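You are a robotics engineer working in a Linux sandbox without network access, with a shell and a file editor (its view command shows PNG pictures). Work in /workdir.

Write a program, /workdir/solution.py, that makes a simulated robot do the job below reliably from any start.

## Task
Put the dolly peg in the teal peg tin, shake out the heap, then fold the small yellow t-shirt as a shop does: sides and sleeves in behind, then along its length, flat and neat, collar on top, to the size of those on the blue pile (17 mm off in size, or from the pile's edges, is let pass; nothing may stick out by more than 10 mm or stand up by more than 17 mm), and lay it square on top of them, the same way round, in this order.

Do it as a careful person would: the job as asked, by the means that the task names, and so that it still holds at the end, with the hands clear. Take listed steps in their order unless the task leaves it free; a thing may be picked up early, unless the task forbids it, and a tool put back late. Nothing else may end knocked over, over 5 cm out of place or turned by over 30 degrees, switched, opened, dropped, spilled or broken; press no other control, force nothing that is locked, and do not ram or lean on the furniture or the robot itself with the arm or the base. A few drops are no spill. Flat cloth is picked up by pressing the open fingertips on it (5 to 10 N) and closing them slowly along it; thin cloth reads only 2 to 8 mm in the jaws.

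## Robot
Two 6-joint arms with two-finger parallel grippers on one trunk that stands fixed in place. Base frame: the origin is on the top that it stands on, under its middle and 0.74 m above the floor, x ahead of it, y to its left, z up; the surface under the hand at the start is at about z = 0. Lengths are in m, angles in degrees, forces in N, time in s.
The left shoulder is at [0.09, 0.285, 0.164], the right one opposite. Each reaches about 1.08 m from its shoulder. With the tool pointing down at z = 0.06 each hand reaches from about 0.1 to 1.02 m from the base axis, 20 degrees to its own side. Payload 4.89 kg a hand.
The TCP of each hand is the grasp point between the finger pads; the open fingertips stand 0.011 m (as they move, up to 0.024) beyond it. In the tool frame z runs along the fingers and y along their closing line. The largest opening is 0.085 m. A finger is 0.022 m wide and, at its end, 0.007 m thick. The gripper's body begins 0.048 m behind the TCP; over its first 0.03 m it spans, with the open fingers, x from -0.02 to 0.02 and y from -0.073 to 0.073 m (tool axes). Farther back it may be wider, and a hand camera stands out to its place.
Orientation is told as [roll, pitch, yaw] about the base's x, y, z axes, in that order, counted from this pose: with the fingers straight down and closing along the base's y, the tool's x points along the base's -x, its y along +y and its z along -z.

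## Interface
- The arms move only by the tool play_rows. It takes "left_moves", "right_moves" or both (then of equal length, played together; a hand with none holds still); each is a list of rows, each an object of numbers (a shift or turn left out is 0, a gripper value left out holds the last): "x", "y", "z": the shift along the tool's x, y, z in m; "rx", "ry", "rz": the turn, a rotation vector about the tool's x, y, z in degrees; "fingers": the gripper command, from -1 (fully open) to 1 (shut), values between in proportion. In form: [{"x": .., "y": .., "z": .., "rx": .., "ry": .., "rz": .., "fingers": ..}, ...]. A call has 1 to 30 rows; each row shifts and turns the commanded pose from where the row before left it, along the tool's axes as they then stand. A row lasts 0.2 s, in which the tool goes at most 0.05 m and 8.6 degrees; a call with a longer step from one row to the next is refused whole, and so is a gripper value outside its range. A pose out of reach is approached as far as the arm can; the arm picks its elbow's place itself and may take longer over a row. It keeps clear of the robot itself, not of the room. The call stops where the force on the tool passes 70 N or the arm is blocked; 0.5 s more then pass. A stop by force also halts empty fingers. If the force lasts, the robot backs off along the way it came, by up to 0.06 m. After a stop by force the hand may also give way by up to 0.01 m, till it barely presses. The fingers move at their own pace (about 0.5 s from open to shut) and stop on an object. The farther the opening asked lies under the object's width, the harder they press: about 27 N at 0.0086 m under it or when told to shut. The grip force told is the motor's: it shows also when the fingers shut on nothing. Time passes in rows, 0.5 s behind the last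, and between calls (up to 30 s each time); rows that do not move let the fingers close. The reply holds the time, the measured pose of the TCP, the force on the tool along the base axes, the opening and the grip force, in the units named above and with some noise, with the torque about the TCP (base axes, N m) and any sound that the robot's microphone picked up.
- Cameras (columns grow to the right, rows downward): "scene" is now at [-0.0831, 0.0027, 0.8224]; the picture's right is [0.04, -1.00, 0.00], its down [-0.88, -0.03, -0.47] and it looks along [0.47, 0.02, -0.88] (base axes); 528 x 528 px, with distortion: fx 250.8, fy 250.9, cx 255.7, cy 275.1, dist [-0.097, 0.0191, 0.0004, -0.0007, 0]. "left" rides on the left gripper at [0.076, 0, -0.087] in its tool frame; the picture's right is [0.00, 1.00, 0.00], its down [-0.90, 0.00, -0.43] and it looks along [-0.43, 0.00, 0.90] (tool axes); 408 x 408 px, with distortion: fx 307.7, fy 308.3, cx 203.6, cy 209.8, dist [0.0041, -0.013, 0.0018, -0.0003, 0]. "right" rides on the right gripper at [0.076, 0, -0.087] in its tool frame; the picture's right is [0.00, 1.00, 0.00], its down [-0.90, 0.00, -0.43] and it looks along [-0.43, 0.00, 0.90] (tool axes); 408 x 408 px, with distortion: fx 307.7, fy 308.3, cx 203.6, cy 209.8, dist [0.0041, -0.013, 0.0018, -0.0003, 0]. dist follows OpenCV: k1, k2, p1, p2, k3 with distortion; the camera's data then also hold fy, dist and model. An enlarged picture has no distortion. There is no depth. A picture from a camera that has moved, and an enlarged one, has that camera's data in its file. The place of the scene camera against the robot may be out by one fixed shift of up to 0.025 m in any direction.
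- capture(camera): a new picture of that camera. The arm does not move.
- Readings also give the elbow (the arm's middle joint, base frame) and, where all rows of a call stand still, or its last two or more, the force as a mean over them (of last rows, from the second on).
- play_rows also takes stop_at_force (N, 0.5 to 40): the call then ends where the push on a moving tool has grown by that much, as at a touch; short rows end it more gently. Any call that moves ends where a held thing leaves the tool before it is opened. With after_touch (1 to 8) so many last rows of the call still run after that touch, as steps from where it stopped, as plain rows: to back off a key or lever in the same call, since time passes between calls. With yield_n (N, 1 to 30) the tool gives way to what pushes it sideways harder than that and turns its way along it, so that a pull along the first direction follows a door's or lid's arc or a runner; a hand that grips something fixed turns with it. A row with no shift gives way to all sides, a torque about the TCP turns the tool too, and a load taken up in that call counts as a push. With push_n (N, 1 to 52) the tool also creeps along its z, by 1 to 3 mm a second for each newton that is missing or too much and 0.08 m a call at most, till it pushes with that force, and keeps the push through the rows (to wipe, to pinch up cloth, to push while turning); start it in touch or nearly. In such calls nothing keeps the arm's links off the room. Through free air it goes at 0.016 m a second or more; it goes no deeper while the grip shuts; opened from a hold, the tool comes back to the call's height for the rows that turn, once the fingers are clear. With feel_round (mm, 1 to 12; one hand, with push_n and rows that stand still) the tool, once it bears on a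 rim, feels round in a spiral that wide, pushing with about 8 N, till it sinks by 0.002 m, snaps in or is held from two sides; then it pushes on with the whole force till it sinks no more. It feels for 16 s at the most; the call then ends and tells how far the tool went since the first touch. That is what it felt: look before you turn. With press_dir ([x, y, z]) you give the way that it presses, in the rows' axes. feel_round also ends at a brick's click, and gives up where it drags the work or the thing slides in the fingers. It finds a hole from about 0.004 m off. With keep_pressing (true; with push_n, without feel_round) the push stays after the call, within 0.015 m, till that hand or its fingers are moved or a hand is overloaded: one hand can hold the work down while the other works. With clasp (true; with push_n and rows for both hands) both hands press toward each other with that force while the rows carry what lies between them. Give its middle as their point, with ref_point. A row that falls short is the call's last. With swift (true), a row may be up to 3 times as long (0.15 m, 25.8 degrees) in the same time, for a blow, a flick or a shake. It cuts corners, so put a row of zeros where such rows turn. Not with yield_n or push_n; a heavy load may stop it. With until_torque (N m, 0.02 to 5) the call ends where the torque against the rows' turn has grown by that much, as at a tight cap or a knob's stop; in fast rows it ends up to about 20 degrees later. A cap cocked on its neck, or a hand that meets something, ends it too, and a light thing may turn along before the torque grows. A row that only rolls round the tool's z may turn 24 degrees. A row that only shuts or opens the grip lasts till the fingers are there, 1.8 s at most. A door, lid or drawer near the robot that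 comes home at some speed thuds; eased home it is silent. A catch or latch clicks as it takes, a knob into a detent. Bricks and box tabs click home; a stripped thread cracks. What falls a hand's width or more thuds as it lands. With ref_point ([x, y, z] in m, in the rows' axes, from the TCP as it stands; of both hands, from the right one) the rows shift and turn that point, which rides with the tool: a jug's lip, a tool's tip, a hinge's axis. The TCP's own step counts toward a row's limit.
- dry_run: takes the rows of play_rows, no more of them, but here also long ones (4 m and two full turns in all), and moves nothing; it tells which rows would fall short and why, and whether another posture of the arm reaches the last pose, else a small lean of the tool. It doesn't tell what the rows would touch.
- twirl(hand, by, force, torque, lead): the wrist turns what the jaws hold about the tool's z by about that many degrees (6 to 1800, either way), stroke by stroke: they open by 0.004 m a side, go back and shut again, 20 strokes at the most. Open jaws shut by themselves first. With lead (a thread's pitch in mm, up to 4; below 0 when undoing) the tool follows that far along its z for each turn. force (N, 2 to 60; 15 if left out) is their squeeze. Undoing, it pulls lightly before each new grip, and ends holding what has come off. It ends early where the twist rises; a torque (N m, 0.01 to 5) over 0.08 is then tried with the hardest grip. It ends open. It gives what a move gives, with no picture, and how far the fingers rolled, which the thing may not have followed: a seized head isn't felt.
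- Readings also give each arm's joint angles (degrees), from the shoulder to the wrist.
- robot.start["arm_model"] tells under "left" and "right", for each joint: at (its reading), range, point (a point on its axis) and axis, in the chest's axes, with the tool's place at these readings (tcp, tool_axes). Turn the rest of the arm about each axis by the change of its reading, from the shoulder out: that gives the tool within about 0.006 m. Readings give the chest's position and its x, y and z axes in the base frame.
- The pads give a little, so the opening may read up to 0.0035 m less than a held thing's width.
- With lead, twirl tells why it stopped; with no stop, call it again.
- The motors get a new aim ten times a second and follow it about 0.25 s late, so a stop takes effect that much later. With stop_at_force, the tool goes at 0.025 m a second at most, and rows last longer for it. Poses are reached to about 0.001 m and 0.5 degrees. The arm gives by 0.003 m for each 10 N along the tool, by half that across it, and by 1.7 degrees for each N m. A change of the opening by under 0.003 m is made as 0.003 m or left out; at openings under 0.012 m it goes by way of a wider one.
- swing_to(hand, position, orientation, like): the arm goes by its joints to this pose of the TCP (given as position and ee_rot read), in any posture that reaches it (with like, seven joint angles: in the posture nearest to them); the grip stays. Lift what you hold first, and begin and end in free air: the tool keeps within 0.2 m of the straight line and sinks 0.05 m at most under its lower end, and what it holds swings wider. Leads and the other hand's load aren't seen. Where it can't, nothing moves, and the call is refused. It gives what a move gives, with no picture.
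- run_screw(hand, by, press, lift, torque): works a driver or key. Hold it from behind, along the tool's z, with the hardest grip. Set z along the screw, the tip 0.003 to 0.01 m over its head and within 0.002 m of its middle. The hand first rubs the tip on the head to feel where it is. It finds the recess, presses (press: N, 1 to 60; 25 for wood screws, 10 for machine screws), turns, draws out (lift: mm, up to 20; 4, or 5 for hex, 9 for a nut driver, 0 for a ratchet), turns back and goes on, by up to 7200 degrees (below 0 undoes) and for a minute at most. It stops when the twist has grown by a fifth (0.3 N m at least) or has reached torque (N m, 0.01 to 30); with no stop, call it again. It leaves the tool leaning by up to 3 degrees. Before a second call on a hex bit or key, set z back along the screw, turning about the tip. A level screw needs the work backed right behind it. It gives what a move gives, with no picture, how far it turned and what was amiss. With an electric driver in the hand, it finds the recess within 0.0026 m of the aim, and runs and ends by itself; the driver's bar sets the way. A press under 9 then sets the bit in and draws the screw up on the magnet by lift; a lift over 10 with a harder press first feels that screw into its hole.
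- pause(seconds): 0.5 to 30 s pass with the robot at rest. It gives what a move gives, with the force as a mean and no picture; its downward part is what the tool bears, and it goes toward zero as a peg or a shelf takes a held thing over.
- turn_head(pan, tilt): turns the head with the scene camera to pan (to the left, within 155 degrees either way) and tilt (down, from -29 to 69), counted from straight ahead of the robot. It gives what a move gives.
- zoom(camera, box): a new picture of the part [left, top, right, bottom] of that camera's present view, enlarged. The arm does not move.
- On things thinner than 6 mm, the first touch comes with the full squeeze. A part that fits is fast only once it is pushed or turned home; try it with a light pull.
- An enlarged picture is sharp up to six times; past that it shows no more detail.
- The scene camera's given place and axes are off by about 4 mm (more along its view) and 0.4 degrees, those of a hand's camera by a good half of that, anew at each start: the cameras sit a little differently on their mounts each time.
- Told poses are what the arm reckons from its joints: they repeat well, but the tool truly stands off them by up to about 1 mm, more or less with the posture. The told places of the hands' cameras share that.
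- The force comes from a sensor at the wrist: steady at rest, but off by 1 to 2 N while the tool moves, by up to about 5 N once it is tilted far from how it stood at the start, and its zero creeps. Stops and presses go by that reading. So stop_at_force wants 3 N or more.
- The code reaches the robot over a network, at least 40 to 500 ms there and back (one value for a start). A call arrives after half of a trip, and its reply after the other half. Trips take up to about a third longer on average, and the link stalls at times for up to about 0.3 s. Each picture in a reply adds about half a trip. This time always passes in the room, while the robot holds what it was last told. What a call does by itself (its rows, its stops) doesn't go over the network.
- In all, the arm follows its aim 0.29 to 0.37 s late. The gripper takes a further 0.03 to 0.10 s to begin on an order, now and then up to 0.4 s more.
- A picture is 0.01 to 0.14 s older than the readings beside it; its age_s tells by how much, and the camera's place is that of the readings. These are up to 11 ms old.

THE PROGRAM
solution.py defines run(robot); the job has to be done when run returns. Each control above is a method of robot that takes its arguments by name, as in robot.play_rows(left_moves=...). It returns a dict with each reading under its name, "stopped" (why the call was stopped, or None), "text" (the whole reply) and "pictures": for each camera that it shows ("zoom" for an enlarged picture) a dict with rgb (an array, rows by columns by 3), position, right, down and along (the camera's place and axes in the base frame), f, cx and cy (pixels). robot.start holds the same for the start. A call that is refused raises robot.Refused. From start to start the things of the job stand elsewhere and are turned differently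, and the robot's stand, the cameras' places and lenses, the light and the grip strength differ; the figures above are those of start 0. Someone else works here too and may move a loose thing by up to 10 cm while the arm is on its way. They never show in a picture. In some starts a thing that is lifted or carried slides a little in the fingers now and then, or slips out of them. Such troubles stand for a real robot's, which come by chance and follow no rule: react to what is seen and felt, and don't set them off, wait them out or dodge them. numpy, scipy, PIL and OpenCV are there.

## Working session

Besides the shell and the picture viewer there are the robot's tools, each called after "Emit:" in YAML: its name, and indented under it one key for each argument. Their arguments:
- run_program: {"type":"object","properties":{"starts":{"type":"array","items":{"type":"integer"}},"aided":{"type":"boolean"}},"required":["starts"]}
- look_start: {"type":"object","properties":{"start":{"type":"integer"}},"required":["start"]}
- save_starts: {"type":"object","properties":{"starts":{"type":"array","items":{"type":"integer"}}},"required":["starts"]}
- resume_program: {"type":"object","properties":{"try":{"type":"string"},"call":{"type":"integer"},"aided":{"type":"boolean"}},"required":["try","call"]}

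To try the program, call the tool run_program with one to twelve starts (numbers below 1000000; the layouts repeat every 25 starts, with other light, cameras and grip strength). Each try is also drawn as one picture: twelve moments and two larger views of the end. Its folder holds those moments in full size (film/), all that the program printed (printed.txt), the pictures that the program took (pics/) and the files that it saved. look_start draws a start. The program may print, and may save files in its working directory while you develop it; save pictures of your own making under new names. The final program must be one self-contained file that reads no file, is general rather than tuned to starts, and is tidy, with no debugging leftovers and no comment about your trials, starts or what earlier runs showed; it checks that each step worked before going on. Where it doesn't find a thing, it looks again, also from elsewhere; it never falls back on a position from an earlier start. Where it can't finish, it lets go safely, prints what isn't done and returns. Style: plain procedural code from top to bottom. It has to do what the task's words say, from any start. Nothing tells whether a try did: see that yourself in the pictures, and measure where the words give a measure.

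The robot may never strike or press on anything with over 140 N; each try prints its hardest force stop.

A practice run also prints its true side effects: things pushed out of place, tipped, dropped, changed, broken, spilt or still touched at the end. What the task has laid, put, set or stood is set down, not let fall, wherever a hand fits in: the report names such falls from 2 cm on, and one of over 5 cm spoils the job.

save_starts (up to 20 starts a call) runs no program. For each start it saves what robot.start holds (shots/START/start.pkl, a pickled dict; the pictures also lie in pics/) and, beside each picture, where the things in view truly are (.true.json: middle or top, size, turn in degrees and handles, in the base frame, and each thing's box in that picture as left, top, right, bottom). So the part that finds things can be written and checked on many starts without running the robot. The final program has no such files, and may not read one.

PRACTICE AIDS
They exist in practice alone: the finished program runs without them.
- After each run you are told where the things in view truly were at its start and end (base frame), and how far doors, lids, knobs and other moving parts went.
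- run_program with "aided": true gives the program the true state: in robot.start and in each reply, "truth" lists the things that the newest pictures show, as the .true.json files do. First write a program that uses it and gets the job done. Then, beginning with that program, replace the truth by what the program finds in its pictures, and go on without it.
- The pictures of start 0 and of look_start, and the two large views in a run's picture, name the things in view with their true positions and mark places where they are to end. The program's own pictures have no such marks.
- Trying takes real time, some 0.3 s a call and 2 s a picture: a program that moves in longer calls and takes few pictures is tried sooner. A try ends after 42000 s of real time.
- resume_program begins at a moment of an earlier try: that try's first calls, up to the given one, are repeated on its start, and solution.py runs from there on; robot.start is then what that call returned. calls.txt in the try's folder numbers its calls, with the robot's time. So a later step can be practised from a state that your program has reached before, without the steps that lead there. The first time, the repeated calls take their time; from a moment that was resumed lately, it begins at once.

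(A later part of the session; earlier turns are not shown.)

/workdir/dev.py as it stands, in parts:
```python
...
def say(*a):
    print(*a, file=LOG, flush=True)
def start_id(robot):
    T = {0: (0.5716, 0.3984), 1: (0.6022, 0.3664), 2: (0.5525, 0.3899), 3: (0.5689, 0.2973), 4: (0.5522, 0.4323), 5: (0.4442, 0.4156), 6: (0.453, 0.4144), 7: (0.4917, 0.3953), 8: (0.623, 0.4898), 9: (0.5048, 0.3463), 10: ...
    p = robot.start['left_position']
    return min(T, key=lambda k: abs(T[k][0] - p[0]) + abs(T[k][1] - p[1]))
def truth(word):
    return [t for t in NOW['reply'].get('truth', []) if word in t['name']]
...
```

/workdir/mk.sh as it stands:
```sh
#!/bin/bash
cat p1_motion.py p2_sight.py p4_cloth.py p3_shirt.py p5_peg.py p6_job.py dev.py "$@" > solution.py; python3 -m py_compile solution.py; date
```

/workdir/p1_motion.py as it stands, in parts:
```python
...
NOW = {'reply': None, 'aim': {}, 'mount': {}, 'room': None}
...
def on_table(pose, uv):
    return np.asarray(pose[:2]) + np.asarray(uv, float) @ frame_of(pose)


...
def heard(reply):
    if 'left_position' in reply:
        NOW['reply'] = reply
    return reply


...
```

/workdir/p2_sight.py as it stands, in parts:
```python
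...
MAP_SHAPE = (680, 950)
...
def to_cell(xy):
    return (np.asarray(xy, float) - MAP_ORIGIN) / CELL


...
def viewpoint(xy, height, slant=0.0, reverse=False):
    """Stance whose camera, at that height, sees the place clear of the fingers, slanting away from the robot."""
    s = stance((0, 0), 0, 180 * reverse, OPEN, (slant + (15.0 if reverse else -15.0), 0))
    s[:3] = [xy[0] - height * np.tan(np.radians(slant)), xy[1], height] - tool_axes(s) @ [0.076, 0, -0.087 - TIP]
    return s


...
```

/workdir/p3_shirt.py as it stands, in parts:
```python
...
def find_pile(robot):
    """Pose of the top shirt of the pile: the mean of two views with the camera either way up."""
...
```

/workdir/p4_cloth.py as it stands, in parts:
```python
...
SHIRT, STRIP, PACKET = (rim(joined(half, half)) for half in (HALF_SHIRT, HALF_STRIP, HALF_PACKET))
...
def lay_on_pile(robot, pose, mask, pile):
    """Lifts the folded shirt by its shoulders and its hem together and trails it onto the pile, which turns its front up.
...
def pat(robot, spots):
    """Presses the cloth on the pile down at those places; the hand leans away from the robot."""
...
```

```bash
cd /workdir && cat p6_job.py dev.py r.py
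```

```text
# ---------------------------------------------------------------- the job

TIME_FOR_TRIES = 1250       # no new beginning is made with the shirt after so many seconds
OFF_AT_MOST, OUT_AT_MOST, UP_AT_MOST = 0.017, 0.01, 0.017


def let_go(robot):
    """Lowers what the hands hold, from up high onto the free part of the table, and opens them."""
    heard(robot.pause(seconds=0.5))
    shut = {hand: varied(standing(hand), width=0) for hand in HANDS if opening(hand) < 0.02}
    if not shut:
        return
    middle = np.mean([s[:3] for s in shut.values()], 0)
    shift = (AIRY - middle[:2]) * (middle[2] > 0.1)
    try:
        move(robot, {hand: [varied(s, s[:2] + shift)] for hand, s in shut.items()})
        move(robot, {hand: [varied(s, s[:2] + shift, min(s[2], 0.025))] for hand, s in shut.items()}, stop_at_force=5)
    except Trouble as trouble:
        print('While letting go: %s.' % trouble)
    play(robot, {hand: [{'fingers': fingers(0.05)}] for hand in shut})
    NOW['aim'].clear()


def examine(robot, shape, pose, z, name):
    """Looks closely at the cloth that should lie as the shape; gives its pose and its mask."""
    points = on_table(pose, shape[0])
    zoom, white = look_at(robot, 'left', (points.max(0) + points.min(0)) / 2, np.ptp(points, axis=0).max() + 0.09, z)
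    mask = shirt_mask(top_view(zoom, z), white)
    found = fitted(shape, mask)[0]
    if abs(wrapped(found[2] - pose[2])) > 30:
        found = settle_pose(shape, rim(outline(mask)), pose)[0]
    seen(name, zoom, white, z, shape, pose, found, mask)
    return found, mask


def open_up(robot, heaped):
    """Works on the shirt till it lies open and flat, front up; gives its pose, its mask and a side that lies free."""
    opened, setbacks, hung = 0, 0, True
    while NOW['reply']['time_s'] < TIME_FOR_TRIES:
        try:
            if heaped or setbacks > 1:
                say('== hoist')
                hoist(robot)
            released = [standing(hand)[:2] for hand in HANDS]
            pic, mask = survey(robot)
            heaped = area(mask) < 0.02
            if heaped:
                continue
            if 'left' not in NOW['mount']:
                true_camera(robot, pic, mask)
            pose, good, score = fitted(SHIRT, mask)
            side = 0 if setbacks == 1 else side_to_take(pose, good, score, mask)
            fit_seen(pic, mask, pose, good, score, side)
            if not side:
                say('== spread')
                hung = spread(robot, mask, farthest(corners_of(mask), released), not hung or setbacks == 1 and not opened)
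            else:
                front = front_shows(close_up(robot, 'left', pic, np.r_[on_table(pose, (0, 0.04)), 0], 0.2), pose)
                if opened and front and area(mask) > 0.115 and min(parts(good, side).values()) > max(0.8 - 0.12 * opened, 0.3):
                    return *examine(robot, SHIRT, pose, 0.004, 'open'), side
                say('== open')
                lay_open(robot, pose, mask, side, not front)
                opened += 1
            setbacks = 0
        except (Trouble, robot.Refused) as trouble:
            say('TROUBLE', trouble)
            print('Opening the shirt: %s.' % trouble)
            let_go(robot)
            setbacks += 1
    raise Trouble('the shirt does not come to lie open')


def fold_up(robot, pose, mask, side):
    """Folds both sides in and then the length, and makes sure of each fold before the next."""
    say('== first', side)
    pose, mask = examine(robot, FOLDED_ONCE[-side], fold_first_side(robot, pose, mask, side), 0.004, 'once')
    widths = np.ptp(edges_of(pose, mask, np.arange(0.26, 0.41, 0.02)), axis=1)
    if not np.all(np.abs(widths - 0.245) < 0.024) or misfit(FOLDED_ONCE[-side], pose, mask) > 0.045:
        raise Trouble('the first side does not lie flat')
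    say('== second')
    fold_second_side(robot, pose, mask, side)
    pose, mask = examine(robot, STRIP, pose, 0.008, 'strip')
    if misfit(STRIP, pose, mask) > 0.03:
        raise Trouble('the second side does not lie flat')
    say('== hem')
    fold_hem_up(robot, pose, mask)
    pose, mask = examine(robot, PACKET, pose, 0.014, 'packet')
    if misfit(PACKET, pose, mask) > 0.025:
        raise Trouble('the length is not folded neatly')
    return pose, mask


def bulges(pics, mask):
    """How far the shirt on the pile stands over its usual height at most, and the places that do, the highest first."""
    box = ndimage.find_objects(mask.astype(int))[0]
    xy = to_xy(np.stack(np.mgrid[box], -1))
    heights = np.where(ndimage.binary_erosion(mask, iterations=4)[box], relief(pics, xy, PILE_TOP), 0)
    kept_relief(heights, 'end')
    rise = ndimage.grey_opening(heights, 8) - np.median(heights[heights > 0])
    highest, spots = rise.max(), []
    rise[~ndimage.binary_erosion(mask, iterations=9)[box]] = 0
    while rise.max() > 0.007 and len(spots) < 6:
        spots.append(xy.reshape(-1, 2)[np.argmax(rise)])
        rise[np.linalg.norm(xy - spots[-1], axis=2) < 0.04] = 0
    say('RELIEF end [%.3f %.3f]' % (np.median(heights[heights > 0]), highest), len(spots))
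    return highest, spots


def inspect_pile(robot, pile):
    """How far the shirt's four edges lie outside the pile's, and its bulges."""
    middle, z = on_table(pile, (0, FOLDED_LENGTH / 2)), PILE_TOP + 0.016
    (zoom, white), (other, _) = (look_at(robot, 'right', middle, 0.34, z, shift) for shift in (0, -0.1))
    view = top_view(zoom, z)
    mask = shirt_mask(view, white)
    uv = on_shirt(pile, outline(mask))
    seen('end', zoom, white, z, PACKET, pile, pile, mask); store(other, None, 'endB'); say('BLUE %.4f' % area(pile_mask(view, white)), 'misfit %.3f' % misfit(PACKET, pile, mask))
    if misfit(PACKET, pile, mask) > 0.035 or area(pile_mask(view, white)) > 0.008:
        raise Trouble('the shirt does not lie square on the pile')
    return np.r_[[-FOLDED_WIDTH / 2, 0] - uv.min(0), uv.max(0) - [FOLDED_WIDTH / 2, FOLDED_LENGTH]], *bulges([zoom, other], mask)


def finish(robot, pile):
    """Pats the shirt on the pile flat and makes sure that it lies as asked; gives its measures."""
    edges, highest, spots = inspect_pile(robot, pile)
    for enough in (0.008, 0.012, 0.014):
        if spots and highest > enough:
            say('== pat')
            pat(robot, spots)
            edges, highest, spots = inspect_pile(robot, pile)
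    sizes = edges[:2] + edges[2:]
    measures = 'it is %+.0f mm off in width and %+.0f mm in length, its edges lie %+.0f to %+.0f mm outside the pile\'s and it stands up by %.0f mm' % tuple(
        1000 * np.r_[sizes, edges.min(), edges.max(), highest])
    say('MEASURE', np.round(edges * 1000), round(highest, 3))
    if max(np.abs(sizes).max(), -edges.min()) > OFF_AT_MOST or edges.max() > OUT_AT_MOST + VAR.get('slack', 0) or highest > UP_AT_MOST:
        raise Trouble(measures)
    return measures


def fold_onto_pile(robot):
    """Where a step goes wrong, the shirt is opened out again and folded anew."""
    heaped = True
    while NOW['reply']['time_s'] < TIME_FOR_TRIES:
        try:
            lie = open_up(robot, heaped)
            heaped = False
            pose, mask = fold_up(robot, *lie)
            heaped = True
            pile = find_pile(robot)
            say('== pile', pile.round(4), truth('blue'))
            lay_on_pile(robot, pose, mask, pile)
            return finish(robot, pile)
        except (Trouble, robot.Refused) as trouble:
            say('FAILED', trouble)
            print('Folding the shirt: %s.' % trouble)
            let_go(robot)
    raise Trouble('there is no time for another try')


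def run(robot):
    heard(robot.start)
    setup(robot)
    undone = 'the peg is not put away and the shirt is not folded'
    try:
        put_peg_away(robot)
        undone = 'the shirt does not lie folded on the pile as asked'
        print('Done. The peg is in its tin and the shirt on the pile: %s.' % fold_onto_pile(robot))
        say('== done')
    except (Trouble, robot.Refused) as trouble:
        print('Not done: %s (%s).' % (undone, trouble))
        let_go(robot)
    try:
        travel(robot, {}, 0.14)
    except Trouble as trouble:
        print('The hands are not back at rest: %s.' % trouble)


import time, traceback
LOG = open("log.txt", "w")
VAR = {}
def say(*a):
    print(*a, file=LOG, flush=True)
def start_id(robot):
    T = {0: (0.5716, 0.3984), 1: (0.6022, 0.3664), 2: (0.5525, 0.3899), 3: (0.5689, 0.2973), 4: (0.5522, 0.4323), 5: (0.4442, 0.4156), 6: (0.453, 0.4144), 7: (0.4917, 0.3953), 8: (0.623, 0.4898), 9: (0.5048, 0.3463), 10: (0.4682, 0.3079), 11: (0.4797, 0.2914), 12: (0.5465, 0.4235), 13: (0.5829, 0.4362), 14: (0.4909, 0.4503), 15: (0.5563, 0.3829), 16: (0.5777, 0.3779), 17: (0.5999, 0.4415), 18: (0.5291, 0.3607), 19: (0.5954, 0.5124), 20: (0.6386, 0.4717), 21: (0.4813, 0.377), 22: (0.536, 0.4711), 23: (0.5924, 0.4736), 24: (0.4971, 0.3382)}
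    p = robot.start['left_position']
    return min(T, key=lambda k: abs(T[k][0] - p[0]) + abs(T[k][1] - p[1]))
def truth(word):
    return [t for t in NOW['reply'].get('truth', []) if word in t['name']]
def tr():
    NOW['truth'] = NOW['reply'].get('truth')
    for t in truth('yellow'):
        say('   TRUTH', {k: v for k, v in t.items() if k not in ('name', 'box')})
def trace(r, hands):
    say('  t=%.1f' % r['time_s'], '(%d)' % (time.time() % 100000), *['%s %s %s w=%.4f F=%s' % (h[0], r[h + '_position'], [round(a) for a in r[h + '_ee_rot']], r[h + '_grip_width'], r[h + '_ft_force']) for h in hands], (r['stopped'] or '')[:200],
        *[l[:300] for l in r['text'].split('\n') if not l.startswith(('time_s', 'left_', 'right_', 'chest', 'head pan', 'left joints', 'right joints', 'stopped'))])
COUNT = [0]
def store(pic, zoom, kind):
    import pickle
    COUNT[0] += 1
    pickle.dump(dict(pic=pic, zoom=zoom, kind=kind, truth=NOW.get('truth')), open('d%02d_%s.pkl' % (COUNT[0], kind), 'wb'))
def keep(name, img, marks=(), pose=None, good=None, shape=None):
    shape = SHIRT if shape is None else shape
    im = np.ascontiguousarray(img[..., ::-1])
    for p in marks:
        cv2.circle(im, tuple(int(v) for v in to_cell(p[:2])[::-1]), 4, (0, 0, 255), 1)
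    COUNT[0] += 1
    say('KEEP', COUNT[0], name)
    if pose is not None:
        for p, g in list(zip(on_table(pose, shape[0]), np.ones(len(shape[0])) if good is None else good))[::3]:
            i, j = np.clip(np.round(to_cell(p)).astype(int), 0, 678); im[i, j] = (0, int(200 * g), int(255 * (1 - g)))
    cv2.imwrite('v%02d_%s.png' % (COUNT[0], name), im[::-1, ::-1])
def snap(robot, name):
    if 'scene' not in robot.start['pictures']:
        return
    a, b = standing('left'), standing('right')
    p = (a[:3] + b[:3]) / 2 - [0, 0, 0.1 if a[2] > 0.2 else 0]
    z = close_up(robot, 'scene', robot.start['pictures']['scene'], p, 0.6 if name == 'hang' else 0.45)
    COUNT[0] += 1
    cv2.imwrite('s%02d_%s.png' % (COUNT[0], name), z['rgb'][..., ::-1])
def kept(pic, name):
    COUNT[0] += 1
    cv2.imwrite('z%02d_%s.png' % (COUNT[0], name), pic['rgb'][..., ::-1])
    store(pic, None, name)
def kept_relief(h, name):
    COUNT[0] += 1
    im = cv2.applyColorMap(np.clip(np.nan_to_num(h) / 0.05 * 255, 0, 255).astype('u1'), cv2.COLORMAP_JET) * np.isfinite(h)[..., None]
    cv2.imwrite('z%02d_%sH.png' % (COUNT[0], name), im.astype('u1')[::-1, ::-1])
def report(pose, mask, name):
    e = edges_of(pose, mask, np.arange(0.04, 0.42, 0.04))
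    uv = on_shirt(pose, outline(mask))
    say('PROFILE', name, np.round(pose, 3).tolist(), 'lo', np.round(e[:, 0] * 1000), 'hi', np.round(e[:, 1] * 1000), 'v', np.round(uv[:, 1].min() * 1000), np.round(uv[:, 1].max() * 1000))
def seen(name, zoom, white, z, shape, pose, found, mask):
    say('SEEN', name, 'score 0', 'misfit %.3f' % misfit(shape, found, mask), 'off', np.round(on_shirt(pose, found[:2]), 3), round(wrapped(found[2] - pose[2]), 1))
    keep(name, top_view(zoom, z), pose=found, shape=shape); kept(dict(zoom, white=white), name); report(found, mask, name)
def fit_seen(pic, mask, pose, good, score, side):
    say('FIT', np.round(pose, 3).tolist(), 'score %.2f area %.4f' % (score, area(mask)), side, {n: round(g, 2) for n, g in parts(good, side or 1).items()})
    keep('fit', top_view(pic), pose=pose, good=good); store(pic, None, 'fit')
def setup(robot):
    global TIME_FOR_TRIES
    TIME_FOR_TRIES = 340
    VAR['slack'] = 0.004
    say('key', start_id(robot), time.time())
PILE = np.array([0.3344, -0.1891, 9.7433])
def run(robot):
    heard(robot.start)
    NOW['room'] = np.ones(MAP_SHAPE + (2,))
    VAR.update(heel=100)
    try:
        heard(robot.capture(camera='left'))
        pose, mask = examine(robot, STRIP, np.array([0.321, 0.191, 126.744]), 0.008, 'strip')
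        fold_hem_up(robot, pose, mask)
        pose, mask = examine(robot, PACKET, pose, 0.014, 'packet')
        lay_on_pile(robot, pose, mask, PILE)
        print(finish(robot, PILE))
    except Exception:
        say(traceback.format_exc()); print('CRASH')
```

```bash
cd /workdir && sed -i 's/not hung or setbacks == 1 and not opened)/not hung)/' p6_job.py && ./mk.sh r.py
```

```text
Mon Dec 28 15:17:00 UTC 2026
```

Emit:
resume_program:
  try: "029_start11"
  call: 104
  aided: true

```text
start 11: the program ran to its end; ended at 295 s after 40 calls; force stops 0; side effects: none; picture: runs/034_start11/film.png
truly, at the start (base frame, m): dolly peg middle [0.028, -0.091, 0.008], turned -29.0 degrees; tin top [0.032, -0.237, 0.004], turned -86.0 degrees; small yellow t-shirt middle [0.155, 0.191, 0.033], its own corners (two of the hem, then the upper outer ends) [[0.223, 0.191, 0.001], [0.164, 0.189, 0.001], [0.121, 0.29, 0.001], [0.21, 0.113, 0.001]], the middle of its top edge [0.066, 0.197, 0.008], 19% lying open; ironing basket middle [0.522, 0.419, 0.023], turned -8.0 degrees; folded blue t-shirt middle [0.223, -0.207, 0.031], turned -80.0 degrees; folded blue t-shirt middle [0.234, -0.195, 0.01], turned -83.0 degrees
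truly, at the end (base frame, m): dolly peg middle [0.027, -0.239, 0.012], turned 94.0 degrees; tin top [0.032, -0.237, 0.004], turned -86.0 degrees; small yellow t-shirt middle [0.212, -0.21, 0.053], its own corners (two of the hem, then the upper outer ends) [[0.288, -0.155, 0.049], [0.292, -0.212, 0.049], [0.25, -0.151, 0.06], [0.244, -0.245, 0.052]], the middle of its top edge [0.328, -0.189, 0.043], 28% lying open; ironing basket middle [0.522, 0.419, 0.023], turned -8.0 degrees; folded blue t-shirt middle [0.223, -0.207, 0.031], turned -80.0 degrees; folded blue t-shirt middle [0.234, -0.195, 0.01], turned -83.0 degrees; teal peg tin middle [0.032, -0.237, 0.02], turned -86.0 degrees
it is +3 mm off in width and +4 mm in length, its edges lie +0 to +4 mm outside the pile's and it stands up by 6 mm
```

```bash
cd /workdir && cut -c1-230 runs/034_start11/log.txt | tail -60; ls runs/034_start11
```

```text
   TRUTH {'centre': [0.442, 0.029, 0.008], 'corners': [[0.257, 0.13, 0.003], [0.512, -0.206, 0.002], [0.648, -0.108, 0.012], [0.404, 0.231, 0.006]], 'top_z': 0.025, 'own_corners': [[0.605, -0.138, 0.016], [0.559, -0.158, 0.014], [
SEEN strip score 0 misfit 0.012 off [-0.     0.004] 0.0
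KEEP 1 strip
PROFILE strip [0.323, 0.187, 126.768] lo [-94. -93. -92. -91. -90. -90. -90. -90. -89. -89.] hi [92. 92. 92. 90. 86. 92. 92. 92. 89. 87.] v -4.0 439.0
spots [[-0.069, 0.43], [0.067, 0.437]] goals [[-0.068, 0.043], [0.068, 0.043]]
   clear [np.float64(1.0), np.float64(1.0)]
   dry: every row is in reach
splay 6 heel 0
  t=224.0 (71062) l [0.6327, -0.1096, 0.0318] [-6, -6, -142] w=0.0447 F=[-0.4, 0.1, -0.1] r [0.5154, -0.1881, 0.0334] [7, -6, 36] w=0.0435 F=[0.8, -0.4, -0.7] 
  t=231.3 (71165) l [0.6201, -0.0968, 0.0266] [-18, -6, -142] w=0.0051 F=[1.7, -1.6, 6.0] r [0.5042, -0.1735, 0.0264] [18, -6, 36] w=0.0048 F=[-0.5, -0.7, 6.6] 
  t=232.5 (71187) l [0.6183, -0.0916, 0.0325] [-7, -6, -142] w=0.0048 F=[-0.9, -0.4, 0.4] r [0.501, -0.1704, 0.0339] [6, -6, 36] w=0.0045 F=[0.9, -0.1, -0.5] 
GRIP 0 0.0027 [('left', np.float64(0.044), 0.0048), ('right', np.float64(0.044), 0.0045)]
  t=236.4 (71257) l [0.4208, 0.17, 0.0417] [25, -6, -146] w=0.0045 F=[-1.0, -0.3, 0.7] r [0.3099, 0.0875, 0.0394] [-25, -5, 39] w=0.0045 F=[1.8, -1.8, 0.5] 
  t=238.7 (71297) l [0.4075, 0.1923, 0.0828] [0, -6, -144] w=0.0297 F=[-0.6, -0.3, -0.5] r [0.2945, 0.1087, 0.0834] [0, -6, 38] w=0.0303 F=[0.3, -0.6, -0.2] 
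  t=243.5 (71304) l [0.4496, 0.0848, 0.3602] [0, 15, 0] w=0.0852 F=[-0.7, 0.1, -0.2] r [0.42, -0.4804, 0.2741] [0, 0, 0] w=0.0852 F=[0.1, 0.1, -0.2] 
   TRUTH {'centre': [0.395, 0.09, 0.012], 'corners': [[0.252, 0.14, 0.003], [0.381, -0.043, 0.01], [0.523, 0.056, 0.018], [0.397, 0.24, 0.005]], 'top_z': 0.038, 'own_corners': [[0.38, 0.168, 0.024], [0.341, 0.142, 0.017], [0.401, 
SEEN packet score 0 misfit 0.009 off [ 0.002 -0.007] -1.4
KEEP 4 packet
PROFILE packet [0.321, 0.194, 125.321] lo [-92. -91. -91. -90. -91.  nan  nan  nan  nan  nan] hi [91. 91. 92. 90. 90. nan nan nan nan nan] v -6.0 236.0
across [-0.072  0.072] level 0.070 length 0.235 width 0.068
   clear [np.float64(1.0), np.float64(1.0)]
   dry: every row is in reach
splay 3 heel 26 most 0.180 gap 0.096
  t=249.1 (71319) l [0.4082, 0.2162, 0.0369] [9, -29, -149] w=0.0672 F=[-1.7, -0.2, -0.1] r [0.2873, 0.1284, 0.0341] [-8, 23, 32] w=0.0672 F=[-0.3, 0.4, 0.4] 
  t=253.3 (71397) l [0.4247, 0.1821, 0.0285] [9, -29, -149] w=0.0075 F=[-1.3, -2.8, 10.3] r [0.3055, 0.098, 0.0315] [-9, 23, 32] w=0.0084 F=[-0.7, -0.6, 9.3] 
  t=254.2 (71419) l [0.4275, 0.1884, 0.0347] [9, -29, -148] w=0.0072 F=[-1.8, -1.1, 0.7] r [0.3057, 0.1011, 0.035] [-8, 23, 32] w=0.0081 F=[0.0, 0.1, 3.4] 
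GRIP 0 0.0045 [('left', np.float64(0.068), 0.0072), ('right', np.float64(0.068), 0.0081)]
  t=259.0 (71535) l [0.3276, -0.1042, 0.2851] [-12, -28, -74] w=0.0069 F=[-1.4, -1.0, -0.4] r [0.3489, -0.2513, 0.2852] [11, 23, 104] w=0.0072 F=[0.2, 0.2, 0.3] 
   TRUTH {'centre': [0.342, -0.187, 0.191], 'corners': [[0.331, -0.275, 0.131], [0.365, -0.28, 0.124], [0.374, -0.1, 0.115], [0.32, -0.096, 0.258]], 'top_z': 0.293, 'own_corners': [[0.342, -0.149, 0.274], [0.346, -0.199, 0.266], [
  t=264.9 (71671) l [0.2757, -0.1127, 0.0855] [-52, -19, -57] w=0.0063 F=[-1.4, -1.4, 0.3] r [0.3022, -0.2607, 0.0848] [51, 15, 117] w=0.0072 F=[-2.6, 0.8, 0.9] 
  t=267.3 (71711) l [0.3584, -0.0984, 0.1404] [-52, -19, -57] w=0.0237 F=[-1.1, -0.9, 0.2] r [0.385, -0.2466, 0.1397] [51, 15, 117] w=0.0240 F=[-2.9, 0.4, 1.5] 
  t=271.2 (71717) l [0.4173, 0.4792, 0.2745] [0, 0, 0] w=0.0852 F=[-0.7, -0.3, -0.2] r [0.2743, -0.2071, 0.3366] [0, 15, 0] w=0.0852 F=[-0.8, 1.2, 0.1] 
   TRUTH {'centre': [0.212, -0.21, 0.054], 'corners': [[0.1, -0.142, 0.049], [0.134, -0.32, 0.054], [0.337, -0.275, 0.056], [0.301, -0.1, 0.064]], 'top_z': 0.078, 'own_corners': [[0.288, -0.155, 0.049], [0.292, -0.212, 0.049], [0.
  t=273.2 (71722) l [0.4206, 0.4801, 0.2721] [0, 0, 0] w=0.0852 F=[-1.1, -0.7, 0.3] r [0.2712, -0.3082, 0.3365] [0, 15, 0] w=0.0852 F=[-0.6, 0.9, -0.1] 
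   TRUTH {'centre': [0.212, -0.21, 0.054], 'corners': [[0.1, -0.142, 0.049], [0.134, -0.32, 0.054], [0.337, -0.275, 0.056], [0.301, -0.1, 0.064]], 'top_z': 0.078, 'own_corners': [[0.288, -0.155, 0.049], [0.292, -0.212, 0.049], [0.
SEEN end score 0 misfit 0.009 off [0. 0.] 0.0
KEEP 7 end
PROFILE end [0.334, -0.189, 9.743] lo [-94. -91. -90. -89. -87.  nan  nan  nan  nan  nan] hi [ 91.  92.  96.  99. 100.  nan  nan  nan  nan  nan] v 1.0 231.0
BLUE 0.0000 misfit 0.009
RELIEF end [0.029 0.012] 5
== pat
   dry: right hand would fall short: row 12, 13 (row 12: the arm would meet the robot's body; short by 0.014 m and 0.0 degrees; another posture of the arm reaches the last pose)
   dry: every row is in reach
pat 30 28
  t=276.5 (71730) l [0.4193, 0.4804, 0.2733] [0, 0, 0] w=0.0852 F=[-0.6, -0.3, -0.1] r [0.1352, -0.1684, 0.1203] [0, 28, 30] w=0.0261 F=[-1.0, 0.4, 1.1] 
  t=279.1 (71757) r [0.1352, -0.1672, 0.1205] [0, 28, 30] w=0.0261 F=[-1.3, 0.7, -0.2] 
  t=281.8 (71779) r [0.1293, -0.2071, 0.1206] [0, 28, 30] w=0.0261 F=[-1.8, -0.5, 0.1] 
  t=284.7 (71806) r [0.1656, -0.1406, 0.1197] [0, 28, 30] w=0.0261 F=[-1.5, 0.3, 0.5] 
  t=287.8 (71834) r [0.1365, -0.2543, 0.1209] [0, 28, 30] w=0.0261 F=[-1.8, 0.2, 0.3] 
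  t=290.5 (71864) r [0.1521, -0.3022, 0.1211] [0, 28, 30] w=0.0261 F=[-2.0, 0.4, 0.3] 
  t=292.9 (71871) l [0.4205, 0.4802, 0.2736] [0, 0, 0] w=0.0852 F=[-0.8, -0.3, -0.1] r [0.274, -0.2074, 0.3346] [0, 15, 0] w=0.0852 F=[-1.2, 0.2, -0.5] 
   TRUTH {'centre': [0.212, -0.21, 0.053], 'corners': [[0.099, -0.141, 0.048], [0.132, -0.32, 0.049], [0.337, -0.276, 0.056], [0.3, -0.1, 0.064]], 'top_z': 0.072, 'own_corners': [[0.288, -0.155, 0.049], [0.292, -0.212, 0.049], [0.
  t=294.9 (71877) l [0.4204, 0.4792, 0.2726] [0, 0, 0] w=0.0852 F=[-0.6, -0.1, -0.1] r [0.2719, -0.3079, 0.3366] [0, 16, 0] w=0.0852 F=[-0.8, 1.1, -0.6] 
   TRUTH {'centre': [0.212, -0.21, 0.053], 'corners': [[0.099, -0.141, 0.048], [0.132, -0.32, 0.049], [0.337, -0.276, 0.056], [0.3, -0.1, 0.064]], 'top_z': 0.072, 'own_corners': [[0.288, -0.155, 0.049], [0.292, -0.212, 0.049], [0.
SEEN end score 0 misfit 0.009 off [0. 0.] 0.0
KEEP 12 end
PROFILE end [0.334, -0.189, 9.743] lo [-94. -91. -90. -89. -88.  nan  nan  nan  nan  nan] hi [91. 92. 95. 97. 97. nan nan nan nan nan] v -1.0 233.0
BLUE 0.0000 misfit 0.009
RELIEF end [0.028 0.006] 0
MEASURE [0. 1. 3. 4.] 0.006
calls.txt
d03_strip.pkl
d06_packet.pkl
d09_end.pkl
d10_endB.pkl
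d14_end.pkl
d15_endB.pkl
film
film.png
log.txt
pics
printed.txt
solution.py
v01_strip.png
v04_packet.png
v07_end.png
v12_end.png
z02_strip.png
z05_packet.png
z08_end.png
z11_endH.png
z13_end.png
z16_endH.png
```

View /workdir/runs/034_start11/film.png

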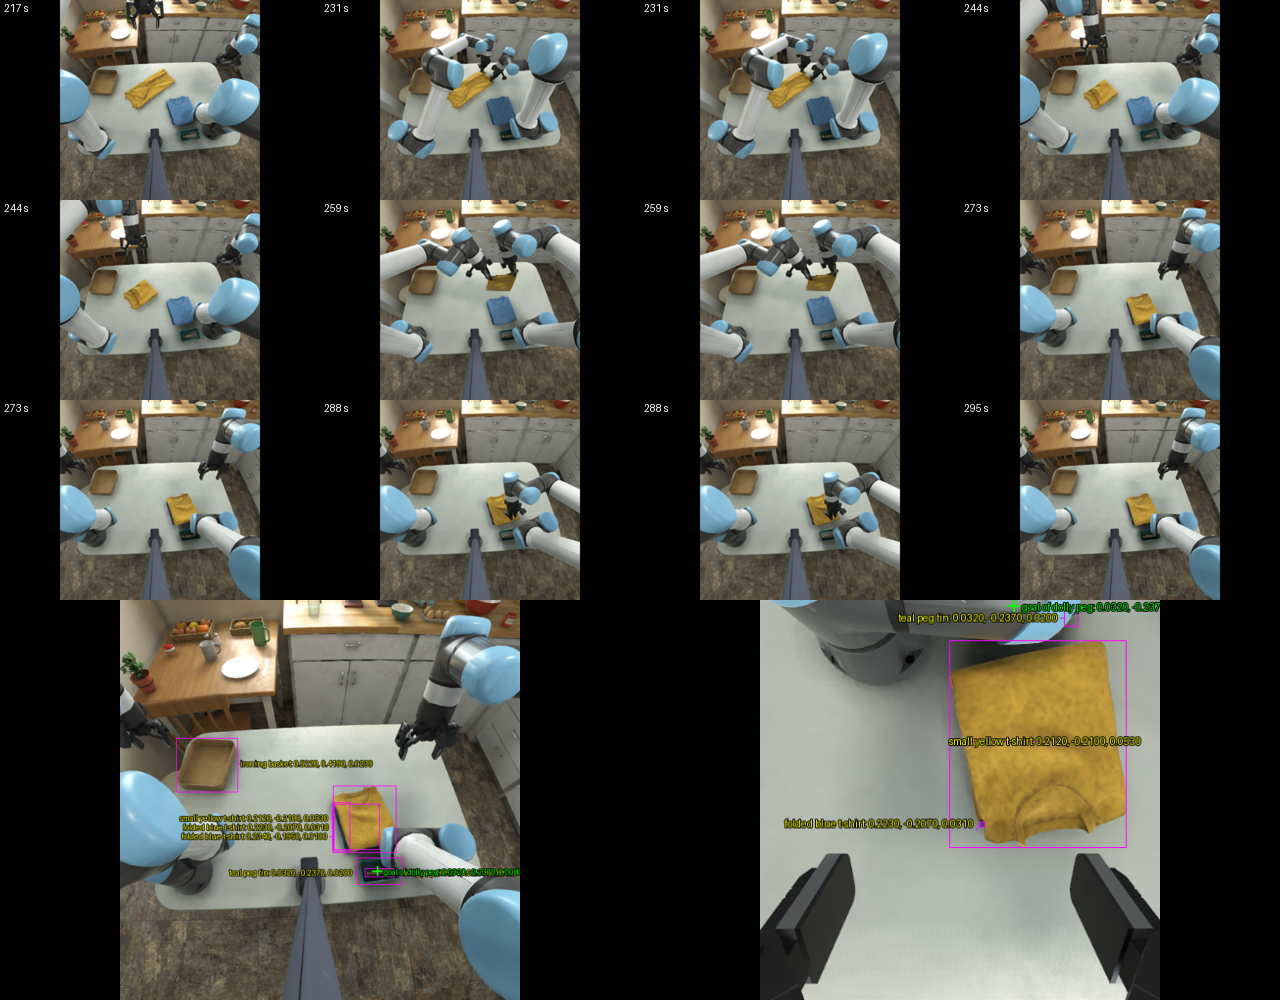

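```bash
cd /workdir && python3 tmp/tr.py 034 packet,end; cat > ghost.py <<'EOF'

class Stop(Exception):
    pass
def pinch(*a, **k):
    raise Stop()
def run(robot):
    global travel
    heard(robot.start)
    say('key', start_id(robot))
    NOW['room'] = np.ones(MAP_SHAPE + (2,))
    pile = find_pile(robot)
    say('== pile', pile.round(4), truth('blue'))
    travel(robot, {'left': viewpoint((0.42, 0.08), 0.42, 3)})
    for pose in ((0.321, 0.194, 125.3), (0.36, 0.13, 135), (0.40, 0.12, 115)):
        pose = np.array(pose)
        m = np.zeros(MAP_SHAPE, np.uint8)
        cv2.fillPoly(m, [np.round(to_cell(on_table(pose, PACKET[0] * [0.98, 1.04])))[:, ::-1].astype(np.int32)], 1)
        try:
            lay_on_pile(robot, pose, m > 0, pile)
        except Stop:
            pass
        except Trouble as t:
            say('TROUBLE', t)
    travel(robot, {'right': viewpoint(on_table(pile, (0, 0.11)) + [0, -0.1], 0.44)})
    def stop(*a, **k):
        raise Stop()
    travel = stop
    for spots in ([(-0.075, 0.21), (0, 0.21), (0.075, 0.21)], [(-0.075, 0.04), (0, 0.03), (0.075, 0.04)], [(0.08, 0.215)], [(-0.08, 0.215)]):
        say('SPOTS', spots)
        try:
            pat(robot, list(on_table(pile, spots)))
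            say('NO PAT')
        except Stop:
            pass
EOF
./mk.sh ghost.py
```

```text
11 packet neck [3, -2, 2] corners [[-88, 4, 3], [89, 6, 5], [-88, 228, 10], [85, 229, 18]] hem [[-14, 54, 17], [33, 55, 24]] top 38 ctr [0, 128, 12]
11 end neck [1, 8, 1] corners [[-92, 19, 22], [87, 14, 14], [-85, 224, 7], [96, 222, 12]] hem [[-40, 41, 7], [17, 47, 7]] top 36 ctr [1, 126, 12]
11 end neck [1, 8, 1] corners [[-92, 20, 22], [88, 14, 14], [-87, 225, 6], [95, 224, 7]] hem [[-40, 41, 7], [17, 47, 7]] top 30 ctr [1, 126, 11]
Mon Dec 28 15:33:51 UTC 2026
```

Emit:
run_program:
  starts: [4,10,15,5,12,13,14,16]
  aided: true

```text
start 4: the program ran to its end; ended at 22 s after 23 calls; force stops 0; side effects: none; picture: runs/035_start4/film.png
truly, at the start (base frame, m): dolly peg middle [0.031, -0.103, 0.008], turned -40.0 degrees; tin top [0.012, -0.235, 0.004], turned -90.0 degrees; small yellow t-shirt middle [0.165, 0.209, 0.033], its own corners (two of the hem, then the upper outer ends) [[0.097, 0.209, 0.001], [0.156, 0.211, 0.001], [0.199, 0.11, 0.001], [0.11, 0.287, 0.001]], the middle of its top edge [0.254, 0.203, 0.008], 19% lying open; ironing basket middle [0.464, 0.404, 0.023], turned 2.0 degrees
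truly, at the end (base frame, m): dolly peg middle [0.031, -0.103, 0.008], turned -40.0 degrees; tin top [0.012, -0.235, 0.004], turned -90.0 degrees; small yellow t-shirt middle [0.165, 0.209, 0.033], its own corners (two of the hem, then the upper outer ends) [[0.097, 0.209, 0.001], [0.156, 0.211, 0.001], [0.199, 0.11, 0.001], [0.11, 0.287, 0.001]], the middle of its top edge [0.254, 0.203, 0.008], 19% lying open; ironing basket middle [0.464, 0.404, 0.023], turned 2.0 degrees; folded blue t-shirt middle [0.219, -0.237, 0.031], turned -95.0 degrees; folded blue t-shirt middle [0.229, -0.239, 0.01], turned -97.0 degrees; teal peg tin middle [0.012, -0.235, 0.02], turned -90.0 degrees

start 10: the program ran to its end; ended at 23 s after 24 calls; force stops 0; side effects: none; picture: runs/035_start10/film.png
truly, at the start (base frame, m): dolly peg middle [0.035, -0.089, 0.008], turned -26.0 degrees; tin top [0.027, -0.243, 0.004], turned -89.0 degrees; small yellow t-shirt middle [0.155, 0.191, 0.033], its own corners (two of the hem, then the upper outer ends) [[0.223, 0.191, 0.001], [0.164, 0.189, 0.001], [0.121, 0.29, 0.001], [0.21, 0.113, 0.001]], the middle of its top edge [0.066, 0.197, 0.008], 19% lying open; ironing basket middle [0.488, 0.42, 0.023], turned 2.0 degrees; folded blue t-shirt middle [0.219, -0.235, 0.031], turned -88.0 degrees; folded blue t-shirt middle [0.229, -0.231, 0.01], turned -91.0 degrees
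truly, at the end (base frame, m): dolly peg middle [0.035, -0.089, 0.008], turned -26.0 degrees; tin top [0.027, -0.243, 0.004], turned -89.0 degrees; small yellow t-shirt middle [0.155, 0.191, 0.033], its own corners (two of the hem, then the upper outer ends) [[0.223, 0.191, 0.001], [0.164, 0.189, 0.001], [0.121, 0.29, 0.001], [0.21, 0.113, 0.001]], the middle of its top edge [0.066, 0.197, 0.008], 19% lying open; ironing basket middle [0.488, 0.42, 0.023], turned 2.0 degrees; folded blue t-shirt middle [0.219, -0.235, 0.031], turned -88.0 degrees; folded blue t-shirt middle [0.229, -0.231, 0.01], turned -91.0 degrees; teal peg tin middle [0.027, -0.243, 0.02], turned -89.0 degrees

start 15: the program ran to its end; ended at 21 s after 22 calls; force stops 0; side effects: none; picture: runs/035_start15/film.png
truly, at the start (base frame, m): dolly peg middle [0.024, -0.11, 0.008], turned -22.0 degrees; tin top [0.021, -0.227, 0.004], turned -99.0 degrees; small yellow t-shirt middle [0.155, 0.191, 0.033], its own corners (two of the hem, then the upper outer ends) [[0.223, 0.191, 0.001], [0.164, 0.189, 0.001], [0.121, 0.29, 0.001], [0.21, 0.113, 0.001]], the middle of its top edge [0.066, 0.197, 0.008], 19% lying open; ironing basket middle [0.525, 0.413, 0.023], turned 0.0 degrees; folded blue t-shirt middle [0.222, -0.232, 0.031], turned -89.0 degrees; folded blue t-shirt middle [0.232, -0.228, 0.01], turned -92.0 degrees
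truly, at the end (base frame, m): dolly peg middle [0.024, -0.11, 0.008], turned -22.0 degrees; tin top [0.021, -0.227, 0.004], turned -99.0 degrees; small yellow t-shirt middle [0.155, 0.191, 0.033], its own corners (two of the hem, then the upper outer ends) [[0.223, 0.191, 0.001], [0.164, 0.189, 0.001], [0.121, 0.29, 0.001], [0.21, 0.113, 0.001]], the middle of its top edge [0.066, 0.197, 0.008], 19% lying open; ironing basket middle [0.525, 0.413, 0.023], turned 0.0 degrees; folded blue t-shirt middle [0.222, -0.232, 0.031], turned -89.0 degrees; folded blue t-shirt middle [0.232, -0.228, 0.01], turned -92.0 degrees; teal peg tin middle [0.021, -0.227, 0.02], turned -99.0 degrees

start 5: the program ran to its end; ended at 22 s after 22 calls; force stops 0; side effects: none; picture: runs/035_start5/film.png
truly, at the start (base frame, m): dolly peg middle [0.01, -0.095, 0.008], turned -20.0 degrees; tin top [0.003, -0.218, 0.004], turned -98.0 degrees; small yellow t-shirt middle [0.165, 0.209, 0.033], its own corners (two of the hem, then the upper outer ends) [[0.097, 0.209, 0.001], [0.156, 0.211, 0.001], [0.199, 0.11, 0.001], [0.11, 0.287, 0.001]], the middle of its top edge [0.254, 0.203, 0.008], 19% lying open; ironing basket middle [0.537, 0.415, 0.023], turned 10.0 degrees; folded blue t-shirt middle [0.225, -0.229, 0.031], turned -88.0 degrees; folded blue t-shirt middle [0.235, -0.225, 0.01], turned -91.0 degrees
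truly, at the end (base frame, m): dolly peg middle [0.01, -0.095, 0.008], turned -20.0 degrees; tin top [0.003, -0.218, 0.004], turned -98.0 degrees; small yellow t-shirt middle [0.165, 0.209, 0.033], its own corners (two of the hem, then the upper outer ends) [[0.097, 0.209, 0.001], [0.156, 0.211, 0.001], [0.199, 0.11, 0.001], [0.11, 0.287, 0.001]], the middle of its top edge [0.254, 0.203, 0.008], 19% lying open; ironing basket middle [0.537, 0.415, 0.023], turned 10.0 degrees; folded blue t-shirt middle [0.225, -0.229, 0.031], turned -88.0 degrees; folded blue t-shirt middle [0.235, -0.225, 0.01], turned -91.0 degrees; teal peg tin middle [0.003, -0.218, 0.02], turned -98.0 degrees

start 12: the program ran to its end; ended at 22 s after 18 calls; force stops 0; side effects: none; picture: runs/035_start12/film.png
truly, at the start (base frame, m): dolly peg middle [0.022, -0.1, 0.008], turned -19.0 degrees; tin top [0.024, -0.24, 0.004], turned -99.0 degrees; small yellow t-shirt middle [0.165, 0.209, 0.033], its own corners (two of the hem, then the upper outer ends) [[0.097, 0.209, 0.001], [0.156, 0.211, 0.001], [0.199, 0.11, 0.001], [0.11, 0.287, 0.001]], the middle of its top edge [0.254, 0.203, 0.008], 19% lying open; ironing basket middle [0.437, 0.431, 0.023], turned 3.0 degrees
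truly, at the end (base frame, m): dolly peg middle [0.022, -0.1, 0.008], turned -19.0 degrees; tin top [0.024, -0.24, 0.004], turned -99.0 degrees; small yellow t-shirt middle [0.165, 0.209, 0.033], its own corners (two of the hem, then the upper outer ends) [[0.097, 0.209, 0.001], [0.156, 0.211, 0.001], [0.199, 0.11, 0.001], [0.11, 0.287, 0.001]], the middle of its top edge [0.254, 0.203, 0.008], 19% lying open; ironing basket middle [0.437, 0.431, 0.023], turned 3.0 degrees; folded blue t-shirt middle [0.222, -0.195, 0.031], turned -89.0 degrees; folded blue t-shirt middle [0.232, -0.191, 0.01], turned -92.0 degrees; teal peg tin middle [0.024, -0.24, 0.02], turned -99.0 degrees

start 13: the program ran to its end; ended at 25 s after 17 calls; force stops 0; side effects: none; picture: runs/035_start13/film.png
truly, at the start (base frame, m): dolly peg middle [0.016, -0.105, 0.008], turned -27.0 degrees; tin top [0.005, -0.233, 0.004], turned -85.0 degrees; small yellow t-shirt middle [0.155, 0.191, 0.033], its own corners (two of the hem, then the upper outer ends) [[0.223, 0.191, 0.001], [0.164, 0.189, 0.001], [0.121, 0.29, 0.001], [0.21, 0.113, 0.001]], the middle of its top edge [0.066, 0.197, 0.008], 19% lying open; ironing basket middle [0.459, 0.384, 0.023], turned -34.0 degrees
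truly, at the end (base frame, m): dolly peg middle [0.016, -0.105, 0.008], turned -27.0 degrees; tin top [0.005, -0.233, 0.004], turned -85.0 degrees; small yellow t-shirt middle [0.155, 0.191, 0.033], its own corners (two of the hem, then the upper outer ends) [[0.223, 0.191, 0.001], [0.164, 0.189, 0.001], [0.121, 0.29, 0.001], [0.21, 0.113, 0.001]], the middle of its top edge [0.066, 0.197, 0.008], 19% lying open; ironing basket middle [0.459, 0.384, 0.023], turned -34.0 degrees; folded blue t-shirt middle [0.222, -0.178, 0.031], turned -90.0 degrees; folded blue t-shirt middle [0.232, -0.175, 0.01], turned -93.0 degrees; teal peg tin middle [0.005, -0.233, 0.02], turned -85.0 degrees

start 14: the program ran to its end; ended at 23 s after 17 calls; force stops 0; side effects: none; picture: runs/035_start14/film.png
truly, at the start (base frame, m): dolly peg middle [0.025, -0.089, 0.008], turned -4.0 degrees; tin top [0.012, -0.235, 0.004], turned -85.0 degrees; small yellow t-shirt middle [0.165, 0.209, 0.033], its own corners (two of the hem, then the upper outer ends) [[0.097, 0.209, 0.001], [0.156, 0.211, 0.001], [0.199, 0.11, 0.001], [0.11, 0.287, 0.001]], the middle of its top edge [0.254, 0.203, 0.008], 19% lying open; ironing basket middle [0.51, 0.394, 0.023], turned 0.0 degrees
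truly, at the end (base frame, m): dolly peg middle [0.025, -0.089, 0.008], turned -4.0 degrees; tin top [0.012, -0.235, 0.004], turned -85.0 degrees; small yellow t-shirt middle [0.165, 0.209, 0.033], its own corners (two of the hem, then the upper outer ends) [[0.097, 0.209, 0.001], [0.156, 0.211, 0.001], [0.199, 0.11, 0.001], [0.11, 0.287, 0.001]], the middle of its top edge [0.254, 0.203, 0.008], 19% lying open; ironing basket middle [0.51, 0.394, 0.023], turned 0.0 degrees; folded blue t-shirt middle [0.221, -0.18, 0.031], turned -82.0 degrees; folded blue t-shirt middle [0.232, -0.17, 0.01], turned -85.0 degrees; teal peg tin middle [0.012, -0.235, 0.02], turned -85.0 degrees

start 16: the program ran to its end; ended at 25 s after 18 calls; force stops 0; side effects: none; picture: runs/035_start16/film.png
truly, at the start (base frame, m): dolly peg middle [0.008, -0.106, 0.008], turned -11.0 degrees; tin top [0.011, -0.215, 0.004], turned -85.0 degrees; small yellow t-shirt middle [0.165, 0.209, 0.033], its own corners (two of the hem, then the upper outer ends) [[0.097, 0.209, 0.001], [0.156, 0.211, 0.001], [0.199, 0.11, 0.001], [0.11, 0.287, 0.001]], the middle of its top edge [0.254, 0.203, 0.008], 19% lying open; ironing basket middle [0.435, 0.413, 0.023], turned -2.0 degrees
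truly, at the end (base frame, m): dolly peg middle [0.008, -0.106, 0.008], turned -11.0 degrees; tin top [0.011, -0.215, 0.004], turned -85.0 degrees; small yellow t-shirt middle [0.165, 0.209, 0.033], its own corners (two of the hem, then the upper outer ends) [[0.097, 0.209, 0.001], [0.156, 0.211, 0.001], [0.199, 0.11, 0.001], [0.11, 0.287, 0.001]], the middle of its top edge [0.254, 0.203, 0.008], 19% lying open; ironing basket middle [0.435, 0.413, 0.023], turned -2.0 degrees; folded blue t-shirt middle [0.22, -0.189, 0.031], turned -89.0 degrees; folded blue t-shirt middle [0.23, -0.185, 0.01], turned -92.0 degrees; teal peg tin middle [0.011, -0.215, 0.02], turned -85.0 degrees
```

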